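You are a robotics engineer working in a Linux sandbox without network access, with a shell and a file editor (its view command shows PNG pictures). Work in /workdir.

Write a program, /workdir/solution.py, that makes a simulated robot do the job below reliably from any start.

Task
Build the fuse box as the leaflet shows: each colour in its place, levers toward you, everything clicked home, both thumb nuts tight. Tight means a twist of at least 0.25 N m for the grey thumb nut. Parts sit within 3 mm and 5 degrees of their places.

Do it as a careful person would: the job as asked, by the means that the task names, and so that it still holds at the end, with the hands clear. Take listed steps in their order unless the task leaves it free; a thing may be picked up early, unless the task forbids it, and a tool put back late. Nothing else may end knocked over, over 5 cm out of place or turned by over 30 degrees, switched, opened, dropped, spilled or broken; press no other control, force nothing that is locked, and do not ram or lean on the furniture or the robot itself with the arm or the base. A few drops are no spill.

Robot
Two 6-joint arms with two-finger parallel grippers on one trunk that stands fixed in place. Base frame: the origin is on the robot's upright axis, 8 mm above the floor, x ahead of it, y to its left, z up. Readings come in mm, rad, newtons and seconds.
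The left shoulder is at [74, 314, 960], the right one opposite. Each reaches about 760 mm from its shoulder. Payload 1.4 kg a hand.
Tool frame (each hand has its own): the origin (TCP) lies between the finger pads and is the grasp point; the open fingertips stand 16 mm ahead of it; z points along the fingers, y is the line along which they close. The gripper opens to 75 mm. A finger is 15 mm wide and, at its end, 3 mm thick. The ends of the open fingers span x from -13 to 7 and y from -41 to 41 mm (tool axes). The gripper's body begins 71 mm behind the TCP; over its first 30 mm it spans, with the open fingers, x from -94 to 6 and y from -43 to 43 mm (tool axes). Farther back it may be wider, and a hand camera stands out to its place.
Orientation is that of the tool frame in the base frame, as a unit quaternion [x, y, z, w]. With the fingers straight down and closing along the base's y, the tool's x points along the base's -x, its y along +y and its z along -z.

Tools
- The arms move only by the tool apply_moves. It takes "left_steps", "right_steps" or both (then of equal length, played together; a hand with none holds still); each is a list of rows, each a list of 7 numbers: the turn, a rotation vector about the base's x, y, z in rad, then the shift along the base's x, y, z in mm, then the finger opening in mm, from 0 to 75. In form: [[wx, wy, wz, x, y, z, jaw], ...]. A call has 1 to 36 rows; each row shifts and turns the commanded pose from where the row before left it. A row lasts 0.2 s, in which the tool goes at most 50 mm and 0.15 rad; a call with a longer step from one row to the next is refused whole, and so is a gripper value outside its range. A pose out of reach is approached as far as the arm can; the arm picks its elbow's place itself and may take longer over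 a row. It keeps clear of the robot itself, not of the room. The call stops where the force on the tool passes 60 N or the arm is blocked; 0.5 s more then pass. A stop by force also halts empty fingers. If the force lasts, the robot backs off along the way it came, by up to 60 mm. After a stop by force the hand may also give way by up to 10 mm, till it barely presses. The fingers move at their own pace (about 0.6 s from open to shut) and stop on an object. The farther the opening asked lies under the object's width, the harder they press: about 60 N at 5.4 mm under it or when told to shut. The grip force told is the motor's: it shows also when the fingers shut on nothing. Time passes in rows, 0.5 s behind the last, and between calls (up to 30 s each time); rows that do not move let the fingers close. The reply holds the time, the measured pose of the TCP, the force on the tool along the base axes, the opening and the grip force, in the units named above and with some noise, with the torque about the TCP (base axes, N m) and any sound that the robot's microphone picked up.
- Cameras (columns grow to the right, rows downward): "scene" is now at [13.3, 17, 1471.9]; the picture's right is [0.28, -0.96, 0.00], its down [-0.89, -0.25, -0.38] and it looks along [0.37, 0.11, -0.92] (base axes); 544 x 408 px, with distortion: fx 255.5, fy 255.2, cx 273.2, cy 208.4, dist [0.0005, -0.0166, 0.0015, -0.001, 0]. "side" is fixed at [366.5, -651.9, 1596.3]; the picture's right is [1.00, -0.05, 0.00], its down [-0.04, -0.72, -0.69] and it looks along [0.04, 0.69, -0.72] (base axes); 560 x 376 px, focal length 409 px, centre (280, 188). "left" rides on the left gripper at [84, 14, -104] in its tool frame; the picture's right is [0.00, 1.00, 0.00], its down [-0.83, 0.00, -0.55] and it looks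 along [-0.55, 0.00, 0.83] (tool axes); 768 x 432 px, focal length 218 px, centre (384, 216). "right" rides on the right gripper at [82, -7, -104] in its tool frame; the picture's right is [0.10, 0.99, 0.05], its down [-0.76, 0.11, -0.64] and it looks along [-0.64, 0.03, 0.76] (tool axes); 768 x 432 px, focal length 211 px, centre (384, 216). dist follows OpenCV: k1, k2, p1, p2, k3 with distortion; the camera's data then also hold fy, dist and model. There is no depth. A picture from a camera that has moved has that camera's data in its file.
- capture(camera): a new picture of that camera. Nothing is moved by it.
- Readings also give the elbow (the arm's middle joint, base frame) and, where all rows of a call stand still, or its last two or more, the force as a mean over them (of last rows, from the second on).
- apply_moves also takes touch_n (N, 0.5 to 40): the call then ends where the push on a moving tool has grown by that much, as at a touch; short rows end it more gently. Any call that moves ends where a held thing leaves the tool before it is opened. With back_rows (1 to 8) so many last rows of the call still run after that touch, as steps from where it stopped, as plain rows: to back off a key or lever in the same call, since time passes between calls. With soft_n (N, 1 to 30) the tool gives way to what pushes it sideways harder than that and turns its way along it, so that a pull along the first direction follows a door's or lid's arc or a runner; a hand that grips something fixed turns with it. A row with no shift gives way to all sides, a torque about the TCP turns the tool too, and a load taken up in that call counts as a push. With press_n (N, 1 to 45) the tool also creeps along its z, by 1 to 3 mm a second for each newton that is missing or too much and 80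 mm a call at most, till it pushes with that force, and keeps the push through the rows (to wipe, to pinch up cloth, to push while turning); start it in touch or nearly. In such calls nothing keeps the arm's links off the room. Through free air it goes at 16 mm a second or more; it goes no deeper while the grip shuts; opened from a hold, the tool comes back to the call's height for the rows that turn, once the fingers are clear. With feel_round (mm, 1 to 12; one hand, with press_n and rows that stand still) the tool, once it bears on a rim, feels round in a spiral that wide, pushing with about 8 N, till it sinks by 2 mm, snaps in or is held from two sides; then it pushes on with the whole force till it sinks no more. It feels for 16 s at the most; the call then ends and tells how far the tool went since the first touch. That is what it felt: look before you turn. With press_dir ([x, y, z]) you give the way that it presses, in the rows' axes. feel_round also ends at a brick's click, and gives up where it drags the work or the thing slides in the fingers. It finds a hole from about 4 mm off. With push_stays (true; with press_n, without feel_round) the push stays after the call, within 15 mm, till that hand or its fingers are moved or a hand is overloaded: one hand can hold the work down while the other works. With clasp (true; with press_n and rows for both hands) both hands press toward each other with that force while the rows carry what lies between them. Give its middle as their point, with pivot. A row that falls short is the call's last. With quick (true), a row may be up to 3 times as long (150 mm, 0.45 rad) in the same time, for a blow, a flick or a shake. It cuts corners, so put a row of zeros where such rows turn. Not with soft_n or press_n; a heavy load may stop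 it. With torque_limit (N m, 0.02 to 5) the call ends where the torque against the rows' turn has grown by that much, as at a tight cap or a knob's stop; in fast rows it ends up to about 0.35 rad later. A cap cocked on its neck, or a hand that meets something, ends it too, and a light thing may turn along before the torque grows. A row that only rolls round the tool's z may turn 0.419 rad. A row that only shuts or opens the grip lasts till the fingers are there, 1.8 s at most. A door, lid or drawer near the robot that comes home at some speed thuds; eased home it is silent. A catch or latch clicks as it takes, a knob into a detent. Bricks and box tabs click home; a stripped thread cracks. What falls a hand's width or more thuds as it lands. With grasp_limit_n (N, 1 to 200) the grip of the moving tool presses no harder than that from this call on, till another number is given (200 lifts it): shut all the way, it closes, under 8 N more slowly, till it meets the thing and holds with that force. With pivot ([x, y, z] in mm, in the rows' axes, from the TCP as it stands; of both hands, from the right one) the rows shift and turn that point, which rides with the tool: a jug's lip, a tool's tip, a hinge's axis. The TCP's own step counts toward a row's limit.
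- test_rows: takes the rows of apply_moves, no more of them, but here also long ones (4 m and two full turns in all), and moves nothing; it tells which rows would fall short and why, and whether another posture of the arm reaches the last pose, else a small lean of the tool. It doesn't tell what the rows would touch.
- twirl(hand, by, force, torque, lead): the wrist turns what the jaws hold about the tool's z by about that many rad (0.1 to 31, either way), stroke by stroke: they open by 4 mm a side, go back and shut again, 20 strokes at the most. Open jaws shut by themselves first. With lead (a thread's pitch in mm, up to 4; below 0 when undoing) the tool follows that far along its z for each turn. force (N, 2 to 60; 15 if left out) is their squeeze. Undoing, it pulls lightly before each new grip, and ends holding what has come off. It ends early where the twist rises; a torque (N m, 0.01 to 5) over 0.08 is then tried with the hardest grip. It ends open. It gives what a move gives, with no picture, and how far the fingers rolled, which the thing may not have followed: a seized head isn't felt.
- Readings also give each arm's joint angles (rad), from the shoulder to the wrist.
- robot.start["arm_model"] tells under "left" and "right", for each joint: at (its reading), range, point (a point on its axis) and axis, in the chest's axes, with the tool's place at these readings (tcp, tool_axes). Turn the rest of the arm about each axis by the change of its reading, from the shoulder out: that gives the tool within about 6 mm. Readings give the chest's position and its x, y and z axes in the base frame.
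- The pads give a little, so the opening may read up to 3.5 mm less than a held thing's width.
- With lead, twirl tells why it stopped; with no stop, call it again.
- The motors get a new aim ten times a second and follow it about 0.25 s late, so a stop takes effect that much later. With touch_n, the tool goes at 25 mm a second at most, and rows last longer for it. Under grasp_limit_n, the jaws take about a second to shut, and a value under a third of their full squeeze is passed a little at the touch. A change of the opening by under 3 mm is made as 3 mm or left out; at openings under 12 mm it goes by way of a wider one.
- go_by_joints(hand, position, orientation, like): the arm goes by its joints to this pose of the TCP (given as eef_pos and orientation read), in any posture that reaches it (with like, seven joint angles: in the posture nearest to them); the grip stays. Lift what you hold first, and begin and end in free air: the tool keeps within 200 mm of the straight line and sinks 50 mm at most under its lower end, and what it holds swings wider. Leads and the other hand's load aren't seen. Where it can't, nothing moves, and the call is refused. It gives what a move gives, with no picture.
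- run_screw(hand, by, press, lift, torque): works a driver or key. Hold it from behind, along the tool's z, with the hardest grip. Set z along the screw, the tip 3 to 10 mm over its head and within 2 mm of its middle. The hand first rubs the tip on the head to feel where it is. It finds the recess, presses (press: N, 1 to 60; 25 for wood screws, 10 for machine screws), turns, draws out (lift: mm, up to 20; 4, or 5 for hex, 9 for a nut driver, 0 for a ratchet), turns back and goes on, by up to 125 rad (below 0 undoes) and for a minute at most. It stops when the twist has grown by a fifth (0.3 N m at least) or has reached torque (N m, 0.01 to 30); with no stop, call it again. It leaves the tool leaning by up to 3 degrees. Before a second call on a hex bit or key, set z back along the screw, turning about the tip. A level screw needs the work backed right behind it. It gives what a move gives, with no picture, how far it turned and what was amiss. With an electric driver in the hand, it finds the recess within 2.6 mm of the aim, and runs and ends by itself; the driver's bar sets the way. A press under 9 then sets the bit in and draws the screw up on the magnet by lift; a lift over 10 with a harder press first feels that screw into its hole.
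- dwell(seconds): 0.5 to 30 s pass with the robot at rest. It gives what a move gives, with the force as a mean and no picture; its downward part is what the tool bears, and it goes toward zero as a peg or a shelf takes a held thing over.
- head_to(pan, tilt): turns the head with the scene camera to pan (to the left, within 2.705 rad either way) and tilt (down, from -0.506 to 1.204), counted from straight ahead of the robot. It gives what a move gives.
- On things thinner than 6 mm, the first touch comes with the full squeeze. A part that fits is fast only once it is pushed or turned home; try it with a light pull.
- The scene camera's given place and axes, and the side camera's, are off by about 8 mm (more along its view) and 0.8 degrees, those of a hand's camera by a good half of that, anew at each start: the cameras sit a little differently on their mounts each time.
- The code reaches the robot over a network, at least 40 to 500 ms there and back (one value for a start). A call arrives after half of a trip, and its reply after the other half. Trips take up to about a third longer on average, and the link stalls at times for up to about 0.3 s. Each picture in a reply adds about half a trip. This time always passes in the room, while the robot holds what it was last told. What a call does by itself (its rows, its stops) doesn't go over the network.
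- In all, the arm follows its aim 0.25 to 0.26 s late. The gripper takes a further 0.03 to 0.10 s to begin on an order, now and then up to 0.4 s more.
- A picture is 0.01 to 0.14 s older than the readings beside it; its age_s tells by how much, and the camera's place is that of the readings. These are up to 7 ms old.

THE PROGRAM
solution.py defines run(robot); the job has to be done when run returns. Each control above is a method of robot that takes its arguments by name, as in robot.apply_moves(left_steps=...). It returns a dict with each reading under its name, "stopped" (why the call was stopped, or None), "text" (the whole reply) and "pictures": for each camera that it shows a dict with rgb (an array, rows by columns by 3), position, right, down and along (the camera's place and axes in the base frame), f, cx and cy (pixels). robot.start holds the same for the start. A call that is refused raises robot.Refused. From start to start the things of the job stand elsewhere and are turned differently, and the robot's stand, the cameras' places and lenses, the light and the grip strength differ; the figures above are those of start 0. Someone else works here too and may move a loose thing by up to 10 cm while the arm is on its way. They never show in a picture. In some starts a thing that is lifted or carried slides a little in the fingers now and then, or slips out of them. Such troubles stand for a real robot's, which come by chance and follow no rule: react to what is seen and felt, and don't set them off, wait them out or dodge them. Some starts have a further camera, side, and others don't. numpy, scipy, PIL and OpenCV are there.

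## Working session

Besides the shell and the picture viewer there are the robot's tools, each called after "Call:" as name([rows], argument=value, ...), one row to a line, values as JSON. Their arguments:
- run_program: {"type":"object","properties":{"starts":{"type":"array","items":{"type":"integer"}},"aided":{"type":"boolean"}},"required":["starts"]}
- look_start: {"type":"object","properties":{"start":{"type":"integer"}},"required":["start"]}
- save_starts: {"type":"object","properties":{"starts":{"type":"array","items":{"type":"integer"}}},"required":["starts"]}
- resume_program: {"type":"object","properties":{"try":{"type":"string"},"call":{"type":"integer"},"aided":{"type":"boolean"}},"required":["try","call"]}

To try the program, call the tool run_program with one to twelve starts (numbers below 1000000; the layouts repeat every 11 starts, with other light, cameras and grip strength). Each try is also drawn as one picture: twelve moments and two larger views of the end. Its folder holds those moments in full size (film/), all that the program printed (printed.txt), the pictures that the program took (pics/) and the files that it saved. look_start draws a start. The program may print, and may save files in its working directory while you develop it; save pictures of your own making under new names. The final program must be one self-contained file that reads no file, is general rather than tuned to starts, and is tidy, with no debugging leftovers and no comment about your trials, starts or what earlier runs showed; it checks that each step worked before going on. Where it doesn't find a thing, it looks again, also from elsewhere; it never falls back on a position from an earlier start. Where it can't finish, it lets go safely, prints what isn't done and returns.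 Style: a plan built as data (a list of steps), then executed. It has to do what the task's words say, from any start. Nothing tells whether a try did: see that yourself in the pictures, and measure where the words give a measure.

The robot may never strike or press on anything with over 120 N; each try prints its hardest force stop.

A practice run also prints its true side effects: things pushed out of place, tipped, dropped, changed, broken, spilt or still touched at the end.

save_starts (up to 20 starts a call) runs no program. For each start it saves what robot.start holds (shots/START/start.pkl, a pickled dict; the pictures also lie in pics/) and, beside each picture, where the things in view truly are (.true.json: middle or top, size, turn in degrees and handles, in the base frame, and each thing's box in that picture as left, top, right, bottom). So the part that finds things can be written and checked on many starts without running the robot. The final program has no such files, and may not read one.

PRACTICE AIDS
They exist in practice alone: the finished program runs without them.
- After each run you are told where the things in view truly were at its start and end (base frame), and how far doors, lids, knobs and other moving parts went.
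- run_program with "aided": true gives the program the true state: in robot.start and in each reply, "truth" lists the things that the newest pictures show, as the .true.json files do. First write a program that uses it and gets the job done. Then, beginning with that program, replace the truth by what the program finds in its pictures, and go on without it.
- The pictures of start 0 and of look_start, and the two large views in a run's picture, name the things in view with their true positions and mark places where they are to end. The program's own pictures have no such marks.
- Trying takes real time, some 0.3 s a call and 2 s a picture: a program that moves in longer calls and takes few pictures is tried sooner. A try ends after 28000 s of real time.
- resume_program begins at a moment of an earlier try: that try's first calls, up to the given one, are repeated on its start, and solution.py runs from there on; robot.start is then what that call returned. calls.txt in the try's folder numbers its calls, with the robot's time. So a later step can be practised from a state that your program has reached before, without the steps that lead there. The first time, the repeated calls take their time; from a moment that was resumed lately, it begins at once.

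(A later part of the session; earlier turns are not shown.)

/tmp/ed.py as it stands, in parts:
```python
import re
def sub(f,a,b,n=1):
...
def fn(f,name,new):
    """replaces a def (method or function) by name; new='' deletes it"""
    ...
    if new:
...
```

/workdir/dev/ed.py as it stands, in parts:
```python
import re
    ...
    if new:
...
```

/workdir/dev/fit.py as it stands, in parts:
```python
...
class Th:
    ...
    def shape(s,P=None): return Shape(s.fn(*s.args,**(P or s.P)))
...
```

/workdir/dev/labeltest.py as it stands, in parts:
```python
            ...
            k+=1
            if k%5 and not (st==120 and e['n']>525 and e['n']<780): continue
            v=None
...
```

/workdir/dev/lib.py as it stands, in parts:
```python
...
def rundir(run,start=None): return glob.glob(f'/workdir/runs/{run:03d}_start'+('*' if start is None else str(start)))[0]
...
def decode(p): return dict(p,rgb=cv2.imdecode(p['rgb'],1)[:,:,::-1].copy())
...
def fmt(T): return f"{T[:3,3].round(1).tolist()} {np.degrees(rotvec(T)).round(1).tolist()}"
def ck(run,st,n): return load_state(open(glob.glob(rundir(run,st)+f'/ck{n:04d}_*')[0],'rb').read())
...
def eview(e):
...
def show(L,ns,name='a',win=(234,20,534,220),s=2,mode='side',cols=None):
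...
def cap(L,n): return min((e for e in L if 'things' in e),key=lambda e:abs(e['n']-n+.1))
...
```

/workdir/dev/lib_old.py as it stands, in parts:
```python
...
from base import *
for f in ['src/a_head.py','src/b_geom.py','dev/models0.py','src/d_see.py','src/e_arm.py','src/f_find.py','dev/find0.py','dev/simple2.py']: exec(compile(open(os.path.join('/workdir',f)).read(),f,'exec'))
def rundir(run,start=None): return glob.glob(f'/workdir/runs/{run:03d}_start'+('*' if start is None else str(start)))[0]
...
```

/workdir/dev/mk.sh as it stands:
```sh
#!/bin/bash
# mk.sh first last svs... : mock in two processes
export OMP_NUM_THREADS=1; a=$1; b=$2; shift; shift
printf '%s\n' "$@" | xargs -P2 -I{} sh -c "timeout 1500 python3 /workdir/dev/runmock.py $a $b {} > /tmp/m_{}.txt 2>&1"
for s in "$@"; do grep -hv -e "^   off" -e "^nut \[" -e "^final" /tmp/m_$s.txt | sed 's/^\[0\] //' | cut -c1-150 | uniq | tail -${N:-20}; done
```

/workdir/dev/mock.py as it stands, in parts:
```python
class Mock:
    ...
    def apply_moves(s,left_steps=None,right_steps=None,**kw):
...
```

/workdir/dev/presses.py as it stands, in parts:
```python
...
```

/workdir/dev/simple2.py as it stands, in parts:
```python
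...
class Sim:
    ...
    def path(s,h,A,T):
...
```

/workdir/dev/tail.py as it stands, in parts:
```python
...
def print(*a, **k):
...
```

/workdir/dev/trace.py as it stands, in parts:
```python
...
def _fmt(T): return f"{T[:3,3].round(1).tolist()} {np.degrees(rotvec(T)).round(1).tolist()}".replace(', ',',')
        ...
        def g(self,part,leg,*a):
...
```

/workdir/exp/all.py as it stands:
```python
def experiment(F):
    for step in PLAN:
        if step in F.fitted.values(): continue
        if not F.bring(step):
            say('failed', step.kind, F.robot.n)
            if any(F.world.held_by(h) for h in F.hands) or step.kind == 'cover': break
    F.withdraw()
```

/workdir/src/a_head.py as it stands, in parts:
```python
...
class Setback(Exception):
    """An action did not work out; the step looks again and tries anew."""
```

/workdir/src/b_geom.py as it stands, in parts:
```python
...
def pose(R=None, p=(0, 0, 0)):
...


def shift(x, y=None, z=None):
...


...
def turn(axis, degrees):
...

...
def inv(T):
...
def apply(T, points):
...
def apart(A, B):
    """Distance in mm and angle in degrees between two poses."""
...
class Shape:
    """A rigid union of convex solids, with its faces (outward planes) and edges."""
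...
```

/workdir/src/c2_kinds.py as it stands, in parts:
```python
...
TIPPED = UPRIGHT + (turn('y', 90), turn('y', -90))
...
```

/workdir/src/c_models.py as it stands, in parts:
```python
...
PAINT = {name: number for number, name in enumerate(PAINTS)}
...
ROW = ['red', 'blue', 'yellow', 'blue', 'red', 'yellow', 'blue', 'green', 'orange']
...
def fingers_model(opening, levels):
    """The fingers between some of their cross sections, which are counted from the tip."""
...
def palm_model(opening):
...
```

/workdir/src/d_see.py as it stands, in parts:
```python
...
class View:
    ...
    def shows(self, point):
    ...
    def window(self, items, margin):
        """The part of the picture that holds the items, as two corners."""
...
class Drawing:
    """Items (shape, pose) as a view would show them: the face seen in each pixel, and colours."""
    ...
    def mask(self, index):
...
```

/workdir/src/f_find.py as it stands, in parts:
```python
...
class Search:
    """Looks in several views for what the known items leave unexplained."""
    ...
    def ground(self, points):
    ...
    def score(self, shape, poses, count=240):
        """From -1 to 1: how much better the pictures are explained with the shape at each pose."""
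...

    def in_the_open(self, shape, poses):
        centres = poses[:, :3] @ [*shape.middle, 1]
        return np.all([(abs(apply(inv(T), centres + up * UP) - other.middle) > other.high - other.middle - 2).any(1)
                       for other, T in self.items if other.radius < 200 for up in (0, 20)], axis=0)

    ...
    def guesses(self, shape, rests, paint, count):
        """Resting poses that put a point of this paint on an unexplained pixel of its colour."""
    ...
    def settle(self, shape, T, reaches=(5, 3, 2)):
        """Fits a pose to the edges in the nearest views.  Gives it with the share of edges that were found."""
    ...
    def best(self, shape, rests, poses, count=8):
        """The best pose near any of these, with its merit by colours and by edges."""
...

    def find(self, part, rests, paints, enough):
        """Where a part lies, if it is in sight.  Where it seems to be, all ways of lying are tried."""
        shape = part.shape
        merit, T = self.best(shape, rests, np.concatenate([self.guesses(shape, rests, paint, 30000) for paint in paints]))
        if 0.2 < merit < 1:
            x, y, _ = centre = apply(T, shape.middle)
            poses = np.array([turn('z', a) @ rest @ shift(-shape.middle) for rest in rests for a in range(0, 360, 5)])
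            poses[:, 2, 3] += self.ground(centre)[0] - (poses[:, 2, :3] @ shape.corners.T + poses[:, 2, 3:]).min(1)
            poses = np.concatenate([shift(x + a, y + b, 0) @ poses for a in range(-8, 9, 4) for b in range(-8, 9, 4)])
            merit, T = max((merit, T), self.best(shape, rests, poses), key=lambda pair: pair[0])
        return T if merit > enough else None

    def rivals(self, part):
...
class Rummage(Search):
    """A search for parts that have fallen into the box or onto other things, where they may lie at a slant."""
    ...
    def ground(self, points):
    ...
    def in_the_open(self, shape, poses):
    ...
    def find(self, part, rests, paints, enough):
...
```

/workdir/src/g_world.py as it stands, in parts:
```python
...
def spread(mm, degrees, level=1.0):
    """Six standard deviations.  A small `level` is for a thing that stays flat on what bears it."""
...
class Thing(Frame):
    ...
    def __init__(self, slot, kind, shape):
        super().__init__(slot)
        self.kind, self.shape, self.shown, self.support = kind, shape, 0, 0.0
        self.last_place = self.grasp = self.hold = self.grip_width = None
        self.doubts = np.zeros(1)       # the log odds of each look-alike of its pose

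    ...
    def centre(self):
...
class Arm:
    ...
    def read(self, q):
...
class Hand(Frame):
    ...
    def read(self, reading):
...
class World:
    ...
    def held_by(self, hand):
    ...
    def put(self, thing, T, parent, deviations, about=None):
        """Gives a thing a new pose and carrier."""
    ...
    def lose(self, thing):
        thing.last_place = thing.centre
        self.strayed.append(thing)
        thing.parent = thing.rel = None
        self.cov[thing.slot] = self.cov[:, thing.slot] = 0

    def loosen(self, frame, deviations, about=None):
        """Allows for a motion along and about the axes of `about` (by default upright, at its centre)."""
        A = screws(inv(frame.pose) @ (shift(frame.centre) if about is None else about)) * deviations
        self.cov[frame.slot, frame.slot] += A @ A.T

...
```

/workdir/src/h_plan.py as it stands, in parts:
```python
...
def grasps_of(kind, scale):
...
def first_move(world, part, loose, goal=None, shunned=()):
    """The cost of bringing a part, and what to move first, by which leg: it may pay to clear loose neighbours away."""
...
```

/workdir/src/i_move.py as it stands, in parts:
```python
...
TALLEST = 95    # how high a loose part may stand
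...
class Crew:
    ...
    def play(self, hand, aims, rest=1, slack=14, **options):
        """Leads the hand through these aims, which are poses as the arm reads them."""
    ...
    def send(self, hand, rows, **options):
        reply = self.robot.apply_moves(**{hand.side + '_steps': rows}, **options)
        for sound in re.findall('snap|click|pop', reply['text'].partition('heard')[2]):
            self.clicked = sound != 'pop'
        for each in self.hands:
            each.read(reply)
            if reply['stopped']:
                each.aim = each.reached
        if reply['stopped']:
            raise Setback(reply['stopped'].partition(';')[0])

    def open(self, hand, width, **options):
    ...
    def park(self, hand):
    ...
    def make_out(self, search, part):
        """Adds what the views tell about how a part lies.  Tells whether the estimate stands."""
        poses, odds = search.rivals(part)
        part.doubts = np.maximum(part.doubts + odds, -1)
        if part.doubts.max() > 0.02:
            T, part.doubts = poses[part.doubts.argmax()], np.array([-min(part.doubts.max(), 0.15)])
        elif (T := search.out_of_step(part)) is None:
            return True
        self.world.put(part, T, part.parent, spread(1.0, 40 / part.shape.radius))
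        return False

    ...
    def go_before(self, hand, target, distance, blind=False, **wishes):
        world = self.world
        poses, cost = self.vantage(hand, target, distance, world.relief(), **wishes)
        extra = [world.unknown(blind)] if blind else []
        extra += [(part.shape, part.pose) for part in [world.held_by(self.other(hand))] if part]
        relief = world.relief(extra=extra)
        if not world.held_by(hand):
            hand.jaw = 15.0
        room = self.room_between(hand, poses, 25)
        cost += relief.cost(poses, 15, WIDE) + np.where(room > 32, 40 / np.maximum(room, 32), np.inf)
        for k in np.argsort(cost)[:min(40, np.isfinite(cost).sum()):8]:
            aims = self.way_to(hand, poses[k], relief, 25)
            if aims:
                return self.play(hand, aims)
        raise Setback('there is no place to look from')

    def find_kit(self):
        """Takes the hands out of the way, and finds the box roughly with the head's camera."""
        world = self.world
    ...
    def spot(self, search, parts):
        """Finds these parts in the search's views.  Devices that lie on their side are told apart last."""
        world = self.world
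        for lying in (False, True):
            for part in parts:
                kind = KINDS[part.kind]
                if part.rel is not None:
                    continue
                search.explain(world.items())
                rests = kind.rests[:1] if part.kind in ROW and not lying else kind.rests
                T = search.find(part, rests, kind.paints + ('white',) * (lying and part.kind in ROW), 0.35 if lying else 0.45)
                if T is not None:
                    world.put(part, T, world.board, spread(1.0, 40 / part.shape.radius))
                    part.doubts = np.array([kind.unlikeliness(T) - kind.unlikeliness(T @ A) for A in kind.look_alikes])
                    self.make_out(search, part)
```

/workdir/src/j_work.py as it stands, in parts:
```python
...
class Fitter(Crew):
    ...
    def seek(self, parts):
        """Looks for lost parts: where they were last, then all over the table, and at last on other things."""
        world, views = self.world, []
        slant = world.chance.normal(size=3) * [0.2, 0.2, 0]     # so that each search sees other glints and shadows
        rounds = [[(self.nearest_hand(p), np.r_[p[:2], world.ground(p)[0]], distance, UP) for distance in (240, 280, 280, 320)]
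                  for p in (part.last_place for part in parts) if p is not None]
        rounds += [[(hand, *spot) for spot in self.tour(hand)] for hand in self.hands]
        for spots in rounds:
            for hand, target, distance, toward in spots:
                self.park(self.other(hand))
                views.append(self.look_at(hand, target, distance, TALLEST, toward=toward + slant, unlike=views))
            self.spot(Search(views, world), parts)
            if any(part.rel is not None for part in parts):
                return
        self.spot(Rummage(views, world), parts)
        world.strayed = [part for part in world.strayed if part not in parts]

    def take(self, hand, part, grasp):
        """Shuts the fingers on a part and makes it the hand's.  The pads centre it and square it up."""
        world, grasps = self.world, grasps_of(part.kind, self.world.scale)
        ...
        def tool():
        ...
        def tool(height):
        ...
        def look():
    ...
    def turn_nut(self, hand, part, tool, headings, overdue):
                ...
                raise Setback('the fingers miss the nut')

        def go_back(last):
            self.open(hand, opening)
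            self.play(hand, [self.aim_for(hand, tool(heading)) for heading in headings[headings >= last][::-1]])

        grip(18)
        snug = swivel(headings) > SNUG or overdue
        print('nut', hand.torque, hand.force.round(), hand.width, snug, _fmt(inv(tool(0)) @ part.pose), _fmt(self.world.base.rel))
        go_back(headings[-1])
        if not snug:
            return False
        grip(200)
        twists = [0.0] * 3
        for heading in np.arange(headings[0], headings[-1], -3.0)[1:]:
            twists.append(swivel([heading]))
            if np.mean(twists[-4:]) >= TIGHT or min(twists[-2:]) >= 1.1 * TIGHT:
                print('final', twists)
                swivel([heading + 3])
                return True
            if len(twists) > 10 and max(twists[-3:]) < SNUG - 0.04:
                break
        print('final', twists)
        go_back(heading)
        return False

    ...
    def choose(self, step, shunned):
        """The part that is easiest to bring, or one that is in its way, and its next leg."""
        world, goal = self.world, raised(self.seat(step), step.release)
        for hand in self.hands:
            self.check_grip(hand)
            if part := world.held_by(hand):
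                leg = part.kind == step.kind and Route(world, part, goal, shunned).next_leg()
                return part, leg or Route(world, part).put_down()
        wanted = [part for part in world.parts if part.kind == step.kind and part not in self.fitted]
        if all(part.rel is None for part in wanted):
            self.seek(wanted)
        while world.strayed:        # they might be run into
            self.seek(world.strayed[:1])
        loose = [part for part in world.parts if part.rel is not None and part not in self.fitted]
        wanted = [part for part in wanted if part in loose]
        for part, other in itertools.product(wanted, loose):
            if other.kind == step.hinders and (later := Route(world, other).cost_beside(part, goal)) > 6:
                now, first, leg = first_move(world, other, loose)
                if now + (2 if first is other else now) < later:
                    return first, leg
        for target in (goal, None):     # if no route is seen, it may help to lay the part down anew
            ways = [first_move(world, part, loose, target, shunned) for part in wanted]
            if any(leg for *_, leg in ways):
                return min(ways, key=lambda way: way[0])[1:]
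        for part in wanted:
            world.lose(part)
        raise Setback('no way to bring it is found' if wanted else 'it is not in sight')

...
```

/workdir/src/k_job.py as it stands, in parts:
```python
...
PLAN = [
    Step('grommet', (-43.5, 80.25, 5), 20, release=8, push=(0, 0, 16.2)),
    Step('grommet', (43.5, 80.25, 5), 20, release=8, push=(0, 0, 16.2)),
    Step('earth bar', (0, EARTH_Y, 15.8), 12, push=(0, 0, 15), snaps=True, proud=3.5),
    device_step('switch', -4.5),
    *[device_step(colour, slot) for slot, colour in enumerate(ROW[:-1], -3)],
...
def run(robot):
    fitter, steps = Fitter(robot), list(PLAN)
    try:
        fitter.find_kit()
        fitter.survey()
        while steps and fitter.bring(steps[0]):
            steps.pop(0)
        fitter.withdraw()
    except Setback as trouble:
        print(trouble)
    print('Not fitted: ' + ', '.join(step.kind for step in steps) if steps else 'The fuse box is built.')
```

View /workdir/v/a.png

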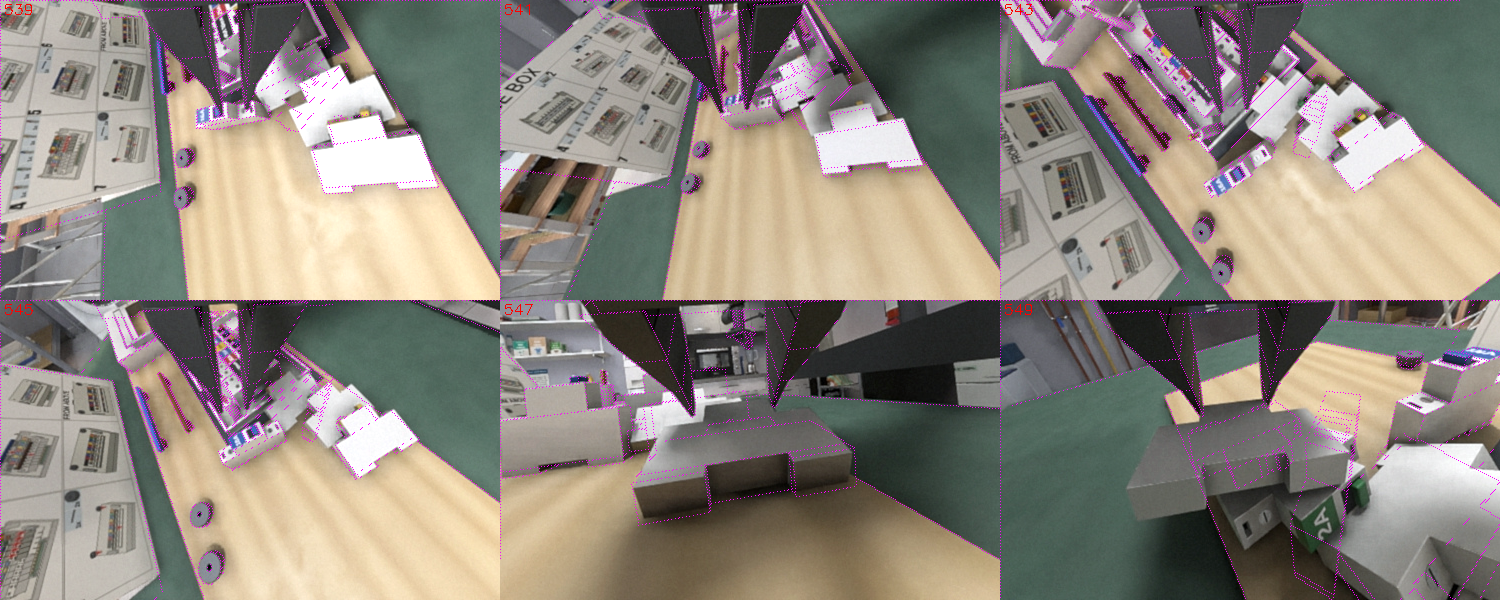

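```bash
cd /workdir && grep -n "^def reseek" -A22 dev/lib.py | cut -c1-220; cat > /tmp/e.py <<'EOF'
exec(open('dev/ed.py').read())
sub('f_find','''        if 0.2 < merit < 1:
            x, y, _ = centre = apply(T, shape.middle)
            poses = np.array([turn('z', a) @ rest @ shift(-shape.middle) for rest in rests for a in range(0, 360, 5)])
            poses[:, 2, 3] += self.ground(centre)[0] - (poses[:, 2, :3] @ shape.corners.T + poses[:, 2, 3:]).min(1)
            poses = np.concatenate([shift(x + a, y + b, 0) @ poses for a in range(-8, 9, 4) for b in range(-8, 9, 4)])
            merit, T = max((merit, T), self.best(shape, rests, poses), key=lambda pair: pair[0])
        return T if merit > enough else None
''','''
        def retry(turns):
            x, y, _ = centre = apply(T, shape.middle)
            poses = np.array(turns) @ shift(-shape.middle)
            poses[:, 2, 3] += self.ground(centre)[0] - (poses[:, 2, :3] @ shape.corners.T + poses[:, 2, 3:]).min(1)
            poses = np.concatenate([shift(x + a, y + b, 0) @ poses for a in range(-8, 9, 4) for b in range(-8, 9, 4)])
            return max((merit, T), self.best(shape, rests, poses), key=lambda pair: pair[0])

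        if 0.2 < merit < 1:
            merit, T = retry([turn('z', a) @ rest for rest in rests for a in range(0, 360, 5)])
        if merit > 0.2 and part.kind in ROW and T[2, 2] < 0.7:      # a fallen breaker may lean on the next one
            slants = [turn('z', a) @ turn('x', b) @ turn('z', c - a) @ pose(T[:3, :3])
                      for a in range(0, 360, 15) for b in range(12, 50, 6) for c in (-12, -6, 0, 6, 12)]
            merit, T = retry(slants)
        return T if merit > enough else None

    def label(self, part):
        """The kind of breaker that the colour of its label plainly shows, or else the kind it was taken for."""
        colours, votes, area = sorted(set(ROW)), np.zeros(len(set(ROW))), 0
        for view, code, odds in zip(self.views, self.codes, self.odds):
            if view.shows(part.centre):
                (u0, v0), (u1, v1) = window = view.window([(part.shape, part.pose)], 4)
                drawing = Drawing(view, [(part.shape, part.pose)] + self.items + view.own, window, fine=1)
                codes = code[v0:v1, u0:u1][drawing.mask(0) & (drawing.paint[drawing.face] == PAINT[part.kind])]
                votes += [(odds[PAINT[colour]][:, codes].max(0, initial=0) > 1.5).sum() for colour in colours]
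                area += len(codes)
        plain = votes.max() > max(25 + 10 * votes[colours.index(part.kind)], area / 4)
        return colours[votes.argmax()] if plain else part.kind
''')
sub('g_world','''    def loosen(self, frame, deviations, about=None):''','''    def exchange(self, part, kind):
        """What was taken for this part is a loose one of another kind.  The part may lie where that was thought to."""
        others = [other for other in self.parts if other.kind == kind and other.parent in (None, self.board)]
        T, parent = part.pose, part.parent
        self.lose(part)
        if others:
            other = min(others, key=lambda other: -1 if other.rel is None else apart(other.pose, T)[0])
            if other.rel is not None:
                part.last_place = other.centre
            self.put(other, T, parent, spread(1.0, 1.0))
            other.grasp, other.hold, other.grip_width, other.doubts = part.grasp, part.hold, part.grip_width, part.doubts

    def loosen(self, frame, deviations, about=None):''')
sub('i_move','''        """Adds what the views tell about how a part lies.  Tells whether the estimate stands."""
''','''        """Adds what the views tell about which part this is and how it lies.  Tells whether the estimate stands."""
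        if part.kind in ROW and (kind := search.label(part)) != part.kind:
            self.world.exchange(part, kind)
            return False
''')
sub('i_move','''        if not world.held_by(hand):
            hand.jaw = 15.0
        room =''','''        room =''')
sub('i_move','''            if aims:
                return self.play(hand, aims)
        raise Setback('there is no place to look from')''','''            if aims:
                self.play(hand, aims)
                if hand.jaw != 15 and not world.held_by(hand):
                    self.open(hand, 15)
                return
        raise Setback('there is no place to look from')''')
sub('i_move','''        for lying in (False, True):
            for part in parts:
                kind''','''        for lying in (False, True):
            for part in parts + [part for part in parts if lying and part.kind in ROW]:
                kind''')
sub('j_work','''        for spots in rounds:
            for hand, target, distance, toward in spots:
                self.park(self.other(hand))
                views.append(self.look_at(hand, target, distance, TALLEST, toward=toward + slant, unlike=views))
            self.spot(Search(views, world), parts)
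''','''        for spots in rounds:
            missed = {part: 0 for part in world.parts if part.kind in ROW and part.parent is world.board}
            for hand, target, distance, toward in spots:
                self.park(self.other(hand))
                views.append(self.look_at(hand, target, distance, TALLEST, toward=toward + slant, unlike=views))
                for part in missed:
                    missed[part] += (part.shown >= 50 and part.support < 0.1) - 2 * part.seen
            toppled = [part for part in missed if missed[part] >= 2]
            for part in toppled:
                world.lose(part)
            self.spot(Search(views, world), parts + toppled)
''')
sub('j_work','''        """Looks for lost parts: where they were last, then all over the table, and at last on other things."""''','''        """Looks for lost parts: where they were last, then all over the table, and at last on other things.

        Breakers that are missed in their places on the way have been knocked over or moved, and are sought too."""''')
EOF
python3 /tmp/e.py; cat > /tmp/t.py <<'EOF'
exec(open('/workdir/dev/lib.py').read())
print([len(grasps_of(k,1.0).poses) for k in sorted(set(ROW))])
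L=pickle.load(open('/tmp/L120.pkl','rb'))
print(sorted(os.path.basename(f) for f in glob.glob(rundir(33,120)+'/ck05[0-7]*')))
def go(a,b,kind):
    F=ck(33,120,a); W=F.world
    class R:
        def capture(s,camera): return dict(pictures={camera:decode(s.e['r']['pictures'][camera])})
    F.robot=R(); it=iter([e for e in L if e['n']>a])
    def look_at(hand,*a,**k):
        for e in it:
            if e['name']!='capture':
                for h in F.hands: h.read(e['r'])
            else:
                if e['n']>b: raise Setback('end')
                F.robot.e=e; return F.look(W.hands[e['kw']['camera']])
    F.look_at=look_at; F.park=lambda h:None
    for h in F.hands:
        if W.held_by(h): W.lose(W.held_by(h))
    t=time.time()
    try: F.seek([p for p in W.parts if p.rel is None])
    except Setback as s: print(s)
    print('t',round(time.time()-t),[(p.kind,None if p.rel is None else (p.centre.round().tolist(),int(np.degrees(np.arccos(p.pose[2,2]))),p.doubts.round(2).tolist())) for p in W.parts if p.kind in ROW and p not in F.fitted])
    print([(t['name'][:5],t['centre'],t['tilt']) for t in F.robot.e['r']['truth'] if t['centre'][1]>140])
    return F
F=go(505,514,'yellow')
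F=go(526,535,'yellow')
try:
    F.seek=lambda parts:F.world.strayed.clear()
    p,leg=F.choose(PLAN[9],[]); print(p.kind,leg.action,leg.cost,fmt(grasps_of(p.kind,F.world.scale).poses[leg.grasp]))
except Setback as s: print(s)
EOF
python3 /tmp/t.py
```

```text
178:def reseek(run,st,n,ns,kind,L=None,cls=None):
179-    """state of checkpoint n, with the part sought in the logged views ns"""
180-    L=L or loadlog(run,st); F=ck(run,st,n); W=F.world; D={e['n']:e for e in L}; V=[]
181-    P=[p for p in W.parts if p.kind==kind and p not in F.fitted][:1]
182-    for p in P:
183-        if p.rel is not None: W.lose(p)
184-    for k in ns:
185-        e=D[k]; v=eview(e); K=W.board.pose@inv(e['things'][0][1]); v.pose=K@v.pose
186-        v.own=[(Shape(m),K@T) for T,w in e['hands'].values() for m in (fingers_model(w,range(3)),palm_model(w))]; V.append(v)
187-    F.spot((cls or Search)(V,W),P); return F,P[0],V
188-def rehold(run,st,a,b,kind,name,L=None):
189-    """replays captures from checkpoint a on as examinations of a held part"""
190-    F=ck(run,st,a); W=F.world; p=[p for p in W.parts if p.kind==kind and isinstance(p.parent,Hand)][0]
191-    class R:
192-        def capture(s,camera): return dict(pictures={camera:decode(s.e['r']['pictures'][camera])})
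193-    F.robot=R()
194-    for e in L or loadlog(run,st):
195-        if not a<=e['n']<=b: continue
196-        if e['name']!='capture':
197-            for h in F.hands: h.read(e['r'])
198-        else:
199-            F.robot.e=e; h=W.hands[e['kw']['camera']]; t=time.time(); m=''
200-            try: F.examine(h,p)
[3660, 3660, 3660, 3660, 3660]
['ck0505_fit.bin', 'ck0514_pick.bin', 'ck0526_fit.bin', 'ck0535_pick.bin', 'ck0545_pick.bin', 'ck0557_pick.bin', 'ck0573_lay.bin']
t 2 [('blue', ([546.0, 194.0, 782.0], 0, [-1.0, -1.0, -0.51])), ('yellow', ([417.0, 308.0, 781.0], 0, [-1.0, -1.0, -0.67])), ('green', ([421.0, 252.0, 781.0], 0, [-1.0, -1.0, -0.47])), ('orange', ([439.0, 202.0, 780.0], 0, [-1.0, -1.0, -0.49]))]
[('ten a', [424.0, 310.0, 782.0], 0), ('sixte', [553.0, 197.0, 783.0], 0), ('two a', [428.0, 254.0, 782.0], 0), ('night', [446.0, 204.0, 781.0], 0)]
end
t 10 [('blue', ([546.0, 194.0, 782.0], 0, [-1.0, -1.0, -0.51])), ('yellow', None), ('green', ([430.0, 251.0, 759.0], 90, [-0.07, -0.09, 0.01])), ('orange', ([458.0, 164.0, 772.0], 54, [-0.05]))]
[('ten a', [422.0, 268.0, 767.0], 70), ('sixte', [553.0, 197.0, 783.0], 0), ('two a', [430.0, 217.0, 766.0], 71), ('night', [466.0, 166.0, 773.0], 54)]
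it is not in sight
```

```bash
cd /workdir && sed -i 's/^F=go(505.*//' /tmp/t.py && sed -i 's/^def go(a,b,kind):/_b=Search.best\ndef bb(s,shape,rests,poses,count=8):\n    m,T=_b(s,shape,rests,poses,count); print("  best",len(rests),len(poses),round(m,2),None if T is None else (apply(T,shape.middle).round().tolist(),int(np.degrees(np.arccos(T[2,2]))),round(s.score(shape,T[None])[0],2))); return m,T\nSearch.best=bb\n_l=Search.label\ndef ll(s,p):\n    k=_l(s,p); print("label",p.kind,k); return k\nSearch.label=ll\ndef go(a,b,kind):/' /tmp/t.py && python3 /tmp/t.py | tail -n +3
```

```text
  best 1 8600 0 None
  best 1 5850 0 None
  best 1 3900 0 None
  best 3 38518 0 None
  best 3 35792 0.74 ([423.0, 218.0, 760.0], 90, np.float64(0.48))
  best 3 5400 0.78 ([434.0, 250.0, 756.0], 90, np.float64(0.57))
  best 3 21000 0.8 ([430.0, 251.0, 759.0], 90, np.float64(0.58))
label green green
  best 3 33791 0.56 ([463.0, 166.0, 754.0], 85, np.float64(0.32))
  best 3 5400 0.57 ([463.0, 167.0, 754.0], 86, np.float64(0.31))
  best 3 21000 0.84 ([458.0, 164.0, 772.0], 55, np.float64(0.22))
label orange orange
  best 3 38432 0 None
end
t 11 [('blue', ([546.0, 194.0, 782.0], 0, [-1.0, -1.0, -0.51])), ('yellow', None), ('green', ([430.0, 251.0, 759.0], 90, [-0.07, -0.09, 0.01])), ('orange', ([458.0, 164.0, 772.0], 54, [-0.05]))]
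[('ten a', [422.0, 268.0, 767.0], 70), ('sixte', [553.0, 197.0, 783.0], 0), ('two a', [430.0, 217.0, 766.0], 71), ('night', [466.0, 166.0, 773.0], 54)]
it is not in sight
```

```bash
cd /workdir && cat > /tmp/e.py <<'EOF'
exec(open('dev/ed.py').read())
s=open('src/f_find.py').read()
a=s.index('''
        def retry(turns):'''); b=s.index('''    def label(self, part):''')
s=s[:a]+'''        if 0.2 < merit < 1:
            x, y, _ = centre = apply(T, shape.middle)
            poses = np.array([turn('z', a) @ rest @ shift(-shape.middle) for rest in rests for a in range(0, 360, 5)])
            poses[:, 2, 3] += self.ground(centre)[0] - (poses[:, 2, :3] @ shape.corners.T + poses[:, 2, 3:]).min(1)
            poses = np.concatenate([shift(x + a, y + b, 0) @ poses for a in range(-8, 9, 4) for b in range(-8, 9, 4)])
            merit, T = max((merit, T), self.best(shape, rests, poses), key=lambda pair: pair[0])
        if merit < 1.15 and part.kind in ROW and 'white' in paints:
            merit, T = max((merit, T), self.in_heap(part), key=lambda pair: pair[0])
        return T if merit > enough else None

    def in_heap(self, part):
        """The best pose among fallen breakers that lean on each other, white on white, so that only edges tell."""
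        shape, found = part.shape, []
        leans = [turn('x', a) @ turn('y', k * b) for a in (-10, 0, 10) for b in range(50, 101, 10) for k in (-1, 1)]
        poses = np.concatenate([self.guesses(shape, leans, paint, 40000) for paint in (part.kind, 'white')])
        poses = poses[self.in_the_open(shape, poses, 0)]
        for dots, kept in ((16, 8000), (120, 2000)):
            poses = poses[np.argsort(-self.score(shape, poses, dots))[:kept]]
        poses = poses[self.score(shape, poses) > 0.05]
        while len(poses) and len(found) < 100:
            found.append(self.settle(shape, poses[0], (12, 7)))
            poses = poses[np.linalg.norm((poses - poses[0])[:, :3] @ shift(shape.middle) * [25, 25, 25, 1], axis=(1, 2)) > 14]
        found = [self.settle(shape, T, (10, 6, 3, 2)) for T, _ in sorted(found, key=lambda pair: -pair[1])[:20]]
        found = [(self.merit(shape, TIPPED, T[None])[0], support, T) for T, support in found
                 if support > 0.15 and self.in_the_open(shape, T[None], 0)[0]]
        merit, support, T = max(found, key=lambda each: each[0] + 6 * each[1], default=(0, 0, None))
        return merit + 2 * support + 0.1, T

'''+s[b:]
s=s.replace('''    def in_the_open(self, shape, poses):
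        centres = poses[:, :3] @ [*shape.middle, 1]
        return np.all(''','''    def in_the_open(self, shape, poses, headroom=20):
        centres = poses[:, :3] @ [*shape.middle, 1]
        return np.all(''').replace('for up in (0, 20)], axis=0)','for up in (0, headroom)], axis=0)')
s=s.replace('''    def in_the_open(self, shape, poses):
        centres = poses[:, :3] @ [*shape.middle, 1]
        return centres''','''    def in_the_open(self, shape, poses, headroom=20):
        centres = poses[:, :3] @ [*shape.middle, 1]
        return centres''')
open('src/f_find.py','w').write(s)
EOF
python3 /tmp/e.py; sed -i 's/^def go(a,b,kind):/_h=Search.in_heap\ndef hh(s,p):\n    t=time.time(); m,T=_h(s,p); print("  heap",round(time.time()-t),round(m,2),None if T is None else (apply(T,p.shape.middle).round().tolist(),int(np.degrees(np.arccos(T[2,2]))),round(s.score(p.shape,T[None])[0],2))); return m,T\nSearch.in_heap=hh\ndef go(a,b,kind):/' /tmp/t.py && python3 /tmp/t.py | tail -n +6
```

```text
  best 3 38518 0 None
  heap 7 1.44 ([415.0, 266.0, 766.0], 69, np.float64(0.53))
label yellow yellow
  best 3 35761 0.84 ([423.0, 218.0, 760.0], 88, np.float64(0.44))
  best 3 5400 0.88 ([423.0, 217.0, 761.0], 85, np.float64(0.45))
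  heap 8 1.37 ([423.0, 215.0, 765.0], 70, np.float64(0.47))
label green green
  best 3 33657 0.63 ([463.0, 167.0, 753.0], 87, np.float64(0.27))
  best 3 5400 0.6 ([470.0, 157.0, 755.0], 89, np.float64(0.28))
  heap 9 1.25 ([458.0, 164.0, 772.0], 53, np.float64(0.25))
label orange orange
t 33 [('blue', ([546.0, 194.0, 782.0], 0, [-1.0, -1.0, -0.51])), ('yellow', ([415.0, 266.0, 766.0], 69, [-0.97, -0.95, -0.17])), ('green', ([423.0, 215.0, 765.0], 70, [-1.0, -1.0, -0.06])), ('orange', ([458.0, 164.0, 772.0], 53, [-0.73, -0.79, -0.05]))]
[('ten a', [422.0, 268.0, 767.0], 70), ('sixte', [553.0, 197.0, 783.0], 0), ('two a', [430.0, 217.0, 766.0], 71), ('night', [466.0, 166.0, 773.0], 54)]
yellow pick 10.700430195212594 [-9.3, 0.0, 57.6] [0.0, 120.0, 0.0]
```

```bash
cd /workdir && cat > /tmp/e.py <<'EOF'
exec(open('dev/ed.py').read())
s=open('src/g_world.py').read()
a=s.index('    def exchange('); b=s.index('    def loosen(')
s=s[:a]+'''    def exchange(self, part, kind):
        """Gives a part's place to a loose one of another kind, if there is one.  The part may lie where that seemed to."""
        others = [other for other in self.parts if other.kind == kind != part.kind and other.parent in (None, self.board)]
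        if others:
            other = min(others, key=lambda other: -1 if other.rel is None else apart(other.pose, part.pose)[0])
            likeliest = (part if other.rel is None else other).centre
            self.put(other, part.pose, part.parent, spread(1, 1))
            other.grasp, other.hold, other.grip_width, other.doubts = part.grasp, part.hold, part.grip_width, part.doubts
            self.lose(part)
            part.last_place = likeliest
        return bool(others)

'''+s[b:]
open('src/g_world.py','w').write(s)
sub('i_move','''        if part.kind in ROW and (kind := search.label(part)) != part.kind:
            self.world.exchange(part, kind)
            return False
''','''        if part.kind in ROW and self.world.exchange(part, search.label(part)):
            return False
''')
sub('j_work','''        for part, other in itertools.product(wanted, loose):
''','''        for other in loose:
            in_box = (abs(apply(inv(world.base.pose), other.centre)[:2]) < [100, 65]).all()
            if in_box and other not in wanted and (way := first_move(world, other, loose))[2]:
                return way[1:]
        for part, other in itertools.product(wanted, loose):
''')
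EOF
python3 /tmp/e.py
cat > /tmp/t2.py <<'EOF'
exec(open('/workdir/dev/lib.py').read())
L=pickle.load(open('/tmp/L120.pkl','rb'))
_b=Search.best
def bb(s,shape,rests,poses,count=8):
    m,T=_b(s,shape,rests,poses,count); print("  best",len(rests),len(poses),round(m,2),None if T is None else (apply(T,shape.middle).round().tolist(),int(np.degrees(np.arccos(T[2,2]))))); return m,T
Search.best=bb
_h=Search.in_heap
def hh(s,p):
    t=time.time(); m,T=_h(s,p); print("  heap",round(time.time()-t),round(m,2),None if T is None else (apply(T,p.shape.middle).round().tolist(),int(np.degrees(np.arccos(T[2,2]))),round(s.score(p.shape,T[None])[0],2))); return m,T
Search.in_heap=hh
ns=[e['n'] for e in L if 'things' in e and 1080<e['n']<1127]
print([(t['name'][:5],t['centre'],t['tilt'],t['yaw']) for t in cap(L,ns[0])['r']['truth'] if t['name'][:3] in('two','nig','ten')])
n=max(int(os.path.basename(f)[2:6]) for f in glob.glob(rundir(33,120)+'/ck10[0-8]*'))
F=ck(33,120,n); W=F.world; D={e['n']:e for e in L}; V=[]
y=[p for p in W.parts if p.kind=='yellow' and p not in F.fitted][0]; g=[p for p in W.parts if p.kind=='green'][0]
print([(p.kind,p.centre.round()) for p in W.parts if p.kind in ROW and p not in F.fitted and p.rel is not None])
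if g.rel is not None: W.put(y,g.pose,W.board,spread(1,1)); W.lose(g)
else: W.lose(y)
for k in ns:
    e=D[k]; v=eview(e); K=W.board.pose@inv(e['things'][0][1]); v.pose=K@v.pose
    v.own=[(Shape(m),K@T) for T,w in e['hands'].values() for m in (fingers_model(w,range(3)),palm_model(w))]; V.append(v)
t=time.time(); F.spot(Rummage(V[:4],W),[g]); print('4 views',round(time.time()-t),g.rel is not None and g.centre)
show(L,ns[:4],win=(134,0,634,300),s=1,mode='raw',cols=2)
EOF
python3 /tmp/t2.py
```

```text
[('ten a', [547.0, 271.0, 756.0], 90, 0.0), ('ten a', [503.0, 49.0, 792.0], 0, -87.0), ('two a', [505.0, -8.0, 793.0], 5, -89.0), ('night', [464.0, 181.0, 770.0], 63, -87.0)]
[('blue', array([546., 193., 781.])), ('yellow', array([497.,  -8., 790.])), ('green', array([540., 267., 754.])), ('orange', array([458., 177., 755.]))]
  best 30 24550 0.4 ([496.0, -26.0, 794.0], 32)
  best 30 54000 0.39 ([497.0, -28.0, 794.0], 35)
  best 30 49100 0.15 ([438.0, 101.0, 810.0], 32)
  heap 1 0.1 None
  best 30 49100 0.4 ([496.0, -28.0, 794.0], 35)
  best 30 54000 0.39 ([493.0, -18.0, 793.0], 18)
  heap 1 0.1 None
4 views 6 False
```

View /workdir/v/a.png

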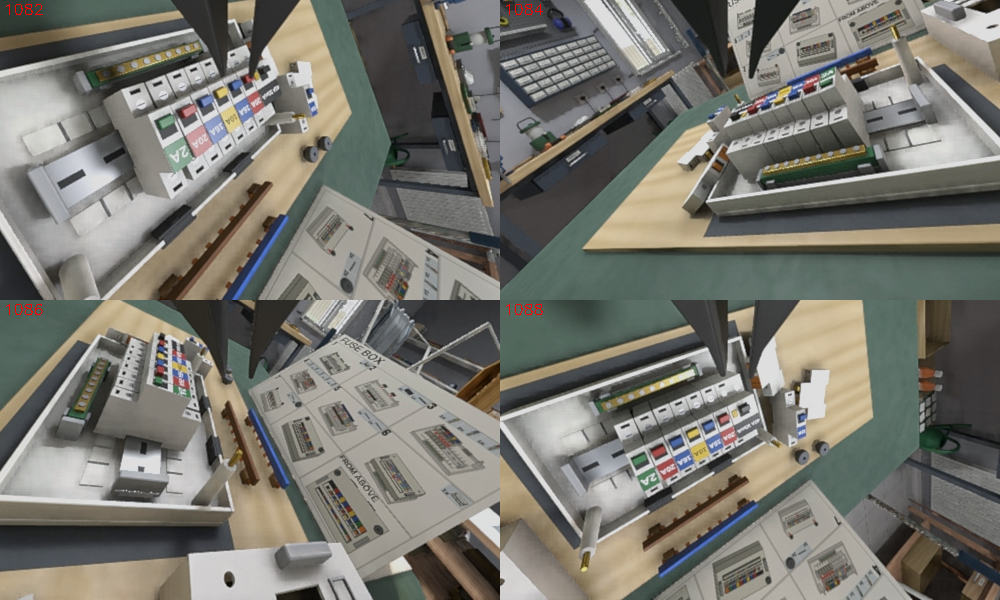

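```bash
cd /workdir && cat > /tmp/e.py <<'EOF'
exec(open('dev/ed.py').read())
sub('g_world','self.last_place = self.grasp','self.last_pose = self.grasp')
sub('g_world','thing.last_place = thing.centre','thing.last_pose = thing.pose')
sub('g_world','likeliest = (part if other.rel is None else other).centre','likeliest = (part if other.rel is None else other).pose')
sub('g_world','part.last_place = likeliest','part.last_pose = likeliest')
sub('j_work','''                  for p in (part.last_place for part in parts) if p is not None]''','''                  for p in (apply(part.last_pose, part.shape.middle) for part in parts if part.last_pose is not None)]''')
sub('f_find','''    def find(self, part, rests, paints, enough):
        slants =''','''    def find(self, part, rests, paints, enough):
        if part.last_pose is not None:      # it may have dropped straight down, and stand as it was held
            drops = itertools.product(range(-8, 9, 4), range(-8, 9, 4), range(0, -120, -4))
            poses = np.array([shift(*drop) for drop in drops]) @ part.last_pose
            for T in poses[np.argsort(-self.score(part.shape, poses))[:8]]:
                T, support = self.settle(part.shape, T, (8, 5, 3, 2))
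                if support > 0.28 and self.score(part.shape, T[None])[0] > 0.08:
                    return T
        slants =''')
EOF
python3 /tmp/e.py; grep -n last_place src/*.py dev/*.py exp/all.py | cut -c1-120; sed -i 's/^show(.*/print(Rummage(V[:4],W,[g]).score(g.shape,g.pose[None]),Rummage(V[:4],W,[g]).settle(g.shape,g.pose)[1]); F.seek=lambda parts:F.world.strayed.clear(); F.check_grip=lambda h:0; p,leg=F.choose(PLAN[9],[]); print(p.kind,leg.action,leg.cost)/' /tmp/t2.py; python3 /tmp/t2.py
sed -i 's/votes=np.bincount.*/votes=np.r_[(o[:5]>1.5).sum(1),len(codes)]/; s/if k%5 and/if k%2 and/' dev/labeltest.py
export OMP_NUM_THREADS=1; (timeout 170 python3 dev/labeltest.py /tmp/lt1.pkl 33_120 33_109 33_110 33_111 32_99 32_100 31_87 31_90 31_94 31_95 30_76 30_77 30_78 & timeout 170 python3 dev/labeltest.py /tmp/lt2.pkl 33_113 33_115 33_108 32_96 32_102 32_103 31_91 31_93 31_97 32_104 30_80 30_81 30_84; wait)
python3 -c "
import pickle,numpy as np
O=pickle.load(open('/tmp/lt1.pkl','rb'))+pickle.load(open('/tmp/lt2.pkl','rb'))
COL=['blue','green','orange','red','yellow']
print(len(O),sum(o[7] is not None for o in O))
for a,n,k,t,d,sh,u,v,h,i in O:
    if v is None: continue
    own=v[COL.index(k)]; w=v[:5]
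    if w.max()>max(15+4*own,v[5]/6): print(a,n,k,'true',t,round(d),sh,round(u,2),v.tolist(),COL[w.argmax()],h,w.max()>max(25+10*own,v[5]/4))
" | awk '{ if ($1=="33_120" && c++>4) next; print }' | cut -c1-120 | head -40
```

```text
[('ten a', [547.0, 271.0, 756.0], 90, 0.0), ('ten a', [503.0, 49.0, 792.0], 0, -87.0), ('two a', [505.0, -8.0, 793.0], 5, -89.0), ('night', [464.0, 181.0, 770.0], 63, -87.0)]
[('blue', array([546., 193., 781.])), ('yellow', array([497.,  -8., 790.])), ('green', array([540., 267., 754.])), ('orange', array([458., 177., 755.]))]
  best 30 24550 0.4 ([496.0, -26.0, 794.0], 32)
  best 30 54000 0.39 ([497.0, -28.0, 794.0], 35)
  best 30 49100 0.15 ([438.0, 101.0, 810.0], 32)
  heap 0 0.1 None
  best 30 49100 0.4 ([496.0, -28.0, 794.0], 35)
  best 30 54000 0.39 ([493.0, -18.0, 793.0], 18)
  heap 0 0.1 None
4 views 8 False
20313 17474
33_120 575 yellow true green 6 116 0.46 [0, 128, 0, 0, 0, 177] green left True
33_120 585 yellow true green 7 135 0.53 [0, 116, 0, 0, 1, 190] green None True
33_120 588 yellow true green 7 266 0.55 [0, 574, 0, 0, 0, 950] green None True
33_120 590 yellow true green 7 258 0.55 [0, 585, 0, 0, 0, 982] green None True
33_120 593 yellow true green 6 218 0.44 [0, 565, 0, 0, 0, 1009] green None True
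30_76 819 orange true orange 10 73 0.38 [0, 0, 49, 0, 249, 362] yellow None False
33_108 883 red true red 5 103 0.29 [0, 0, 202, 28, 3, 346] orange None False
33_108 883 red true red 5 235 0.31 [0, 0, 454, 107, 0, 1589] orange None False
30_80 1032 blue true green 14 90 0.2 [0, 0, 382, 0, 3, 474] orange None True
30_80 1032 blue true red 13 114 0.31 [0, 0, 2, 0, 764, 786] yellow None True
30_80 1032 red true blue 13 166 0.42 [0, 0, 0, 0, 1384, 1470] yellow None True
30_80 1032 red true yellow 14 101 0.31 [529, 0, 0, 0, 0, 668] blue None True
30_80 1032 yellow true blue 13 122 0.42 [0, 0, 32, 609, 1, 938] red None True
30_80 1032 yellow true blue 14 98 0.32 [6, 317, 0, 0, 0, 531] green None True
30_80 1052 blue true red 13 73 0.17 [0, 0, 0, 0, 35, 128] yellow None True
30_80 1052 red true yellow 13 73 0.18 [36, 0, 0, 0, 0, 126] blue None True
30_80 1052 yellow true blue 13 72 0.24 [0, 0, 1, 22, 0, 126] red None False
30_80 1052 yellow true blue 14 72 0.19 [0, 21, 1, 0, 1, 116] green None False
30_80 1056 blue true red 13 31 0.16 [0, 0, 0, 0, 50, 76] yellow None True
30_80 1056 red true yellow 13 28 0.26 [27, 0, 0, 0, 0, 77] blue None True
30_80 1068 red true blue 13 115 0.19 [0, 0, 0, 0, 316, 390] yellow None True
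30_80 1068 yellow true blue 12 31 0.16 [0, 0, 0, 24, 0, 46] red None False
30_80 1095 blue true red 13 73 0.15 [0, 0, 6, 0, 35, 134] yellow None True
30_80 1095 red true blue 13 98 0.22 [0, 0, 6, 0, 125, 295] yellow None True
30_80 1095 yellow true blue 12 76 0.21 [0, 0, 18, 37, 0, 163] red None False
30_80 1173 red true blue 13 43 0.2 [24, 0, 0, 0, 84, 256] yellow None True
30_80 1182 red true blue 13 47 0.24 [13, 0, 0, 0, 82, 249] yellow None True
30_80 1205 red true blue 13 29 0.2 [0, 0, 0, 0, 44, 53] yellow None True
30_80 1214 red true yellow 12 39 0.22 [93, 0, 0, 0, 0, 309] blue None True
30_80 1223 blue true red 12 36 0.18 [0, 0, 2, 0, 100, 339] yellow None True
30_80 1223 red true yellow 12 42 0.17 [85, 0, 0, 0, 4, 283] blue None True
30_80 1223 yellow true blue 12 36 0.21 [8, 28, 0, 0, 0, 151] green None False
30_84 879 orange true green 7 145 0.29 [0, 0, 20, 0, 153, 281] yellow None False
Traceback (most recent call last):
  File "/tmp/t2.py", line 23, in <module>
    print(Rummage(V[:4],W,[g]).score(g.shape,g.pose[None]),Rummage(V[:4],W,[g]).settle(g.shape,g.pose)[1]); F.seek=lambda parts:F.world.strayed.clear(); F.check_grip=lambda h:0; p,leg=F.choose(PLAN[9],[]); print(p.kind,leg.action,leg.cost)
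                                             ~~~~~~^^^^^^
TypeError: 'NoneType' object is not subscriptable
```

```bash
cd /workdir && sed -i 's/^if g.rel is not None: W.put(y,g.pose,W.board,spread(1,1)); W.lose(g)/if g.rel is not None: P=y.pose; W.put(y,g.pose,W.board,spread(1,1)); W.lose(g); g.last_pose=raised(P,45)/' /tmp/t2.py; python3 /tmp/t2.py | tail -5; python3 /tmp/t.py | tail -3; cat dev/build.py | head -60; cat exp/all.py; cat src/a_head.py
```

```text
[('ten a', [547.0, 271.0, 756.0], 90, 0.0), ('ten a', [503.0, 49.0, 792.0], 0, -87.0), ('two a', [505.0, -8.0, 793.0], 5, -89.0), ('night', [464.0, 181.0, 770.0], 63, -87.0)]
[('blue', array([546., 193., 781.])), ('yellow', array([497.,  -8., 790.])), ('green', array([540., 267., 754.])), ('orange', array([458., 177., 755.]))]
4 views 1 [496.559 -11.4   790.763]
[0.173] 0.4662200290786122
green pick 1.786859563142324
t 34 [('blue', ([546.0, 194.0, 782.0], 0, [-1.0, -1.0, -0.51])), ('yellow', ([415.0, 266.0, 766.0], 69, [-0.97, -0.95, -0.17])), ('green', ([423.0, 215.0, 765.0], 70, [-1.0, -1.0, -0.06])), ('orange', ([458.0, 164.0, 772.0], 53, [-0.73, -0.79, -0.05]))]
[('ten a', [422.0, 268.0, 767.0], 70), ('sixte', [553.0, 197.0, 783.0], 0), ('two a', [430.0, 217.0, 766.0], 71), ('night', [466.0, 166.0, 773.0], 54)]
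yellow pick 10.700430195212594 [-9.3, 0.0, 57.6] [0.0, 120.0, 0.0]
"""build.py [final] | [exp file] [run start call]"""
import sys, glob, base64
src = ''.join(open(f).read() for f in sorted(glob.glob('/workdir/src/*.py'), key=lambda f: f.replace('_', ' ')))
a = sys.argv[1:]
if a != ['final']:
    for n in ('rec', 'trace', 'ckpt', 'tail'): src += open(f'/workdir/dev/{n}.py').read()
    src += '\n' + open(f'/workdir/exp/{a[0]}.py').read()
    resume = None
    if len(a) > 1:
        f = glob.glob(f'/workdir/runs/{int(a[1]):03d}_start{a[2]}*/ck{int(a[3]):04d}_*.bin')[0]; print(f)
        resume = (int(a[3]), base64.b64encode(open(f, 'rb').read()))
    src += f'\nRESUME = {resume!r}\n'
compile(src, 'solution.py', 'exec'); open('/workdir/solution.py', 'w').write(src); print(len(src))
def experiment(F):
    for step in PLAN:
        if step in F.fitted.values(): continue
        if not F.bring(step):
            say('failed', step.kind, F.robot.n)
            if any(F.world.held_by(h) for h in F.hands) or step.kind == 'cover': break
    F.withdraw()
"""Builds the fuse box shown on the leaflet with a two-armed robot.

Every thing is known as a solid model.  Models are drawn as a camera would see them and fitted
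to the edges in its pictures, which gives the things' poses and corrects the arms' own readings.
The job is a list of steps (PLAN).  For each step a route of grasps is searched that brings the
part from where it lies to its place; the route is carried out by sight and touch, and checked.

Lengths are in mm.  A pose is a 4 x 4 matrix in the robot's base frame.
"""
import itertools
import re
from contextlib import contextmanager, nullcontext, suppress
from dataclasses import dataclass
from functools import cache, cached_property

import cv2
import numpy as np
from scipy.ndimage import gaussian_filter
from scipy.spatial.distance import cdist
from scipy.spatial.transform import Rotation


class Setback(Exception):
    """An action did not work out; the step looks again and tries anew."""
```

```bash
cd /workdir && cat > /tmp/e.py <<'EOF'
exec(open('dev/ed.py').read())
sub('j_work','''        print('nut', hand.torque, hand.force.round(), hand.width, snug, _fmt(inv(tool(0)) @ part.pose), _fmt(self.world.base.rel))
''','')
sub('j_work','''                print('final', twists)
                swivel''','''                print(f'nut: tightened to {np.mean(twists[-2:]):.2f} N m')
                swivel''')
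sub('j_work','''        print('final', twists)
''','')
sub('j_work','''        while world.strayed:        # they might be run into
            self.seek(world.strayed[:1])
''','''        for part in world.parts * 2:
            if part in world.strayed:       # it might be run into
                self.seek([part])
''')
sub('i_move','''        reply = self.robot.apply_moves(**{hand.side + '_steps': rows}, **options)
''','''        try:
            reply = self.robot.apply_moves(**{hand.side + '_steps': rows}, **options)
        except self.robot.Refused as refusal:
            hand.aim = hand.reached
            raise Setback(str(refusal)) from refusal
''')
sub('k_job','''            steps.pop(0)
''','''            print(f'{steps.pop(0).kind}: fitted')
''')
EOF
python3 /tmp/e.py; grep -n "print(" src/*.py | cut -c1-140; python3 -m pyflakes --version 2>/dev/null; python3 dev/build.py final; (N=200 timeout 560 dev/mk.sh 0 19 30_77 30_85 > /tmp/all.txt 2>&1; grep -h -e ': ' -e FAIL -e calls -e Error /tmp/all.txt | head -40)
```

```text
src/h_plan.py:282:    def footprint(self, place):
src/h_plan.py:292:        foot, axes = self.footprint(place), self.world.board.pose[:3, :2].T
src/h_plan.py:312:        foot, axes, centre = self.footprint(self.place), self.world.board.pose[:3, :2].T, shift(self.part.centre)
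src/j_work.py:482:                print(f'nut: tightened to {np.mean(twists[-2:]):.2f} N m')
src/j_work.py:515:                print(f'{step.kind}: {trouble}')
src/k_job.py:48:            print(f'{steps.pop(0).kind}: fitted')
src/k_job.py:51:        print(trouble)
src/k_job.py:52:    print('Not fitted: ' + ', '.join(step.kind for step in steps) if steps else 'The fuse box is built.')
158818
nut: tightened to 0.50 N m
nut: tightened to 0.50 N m
start 30_77 calls 822 pics 338 time 201
nut: tightened to 0.50 N m
nut: tightened to 0.50 N m
start 30_85 calls 645 pics 272 time 146
```

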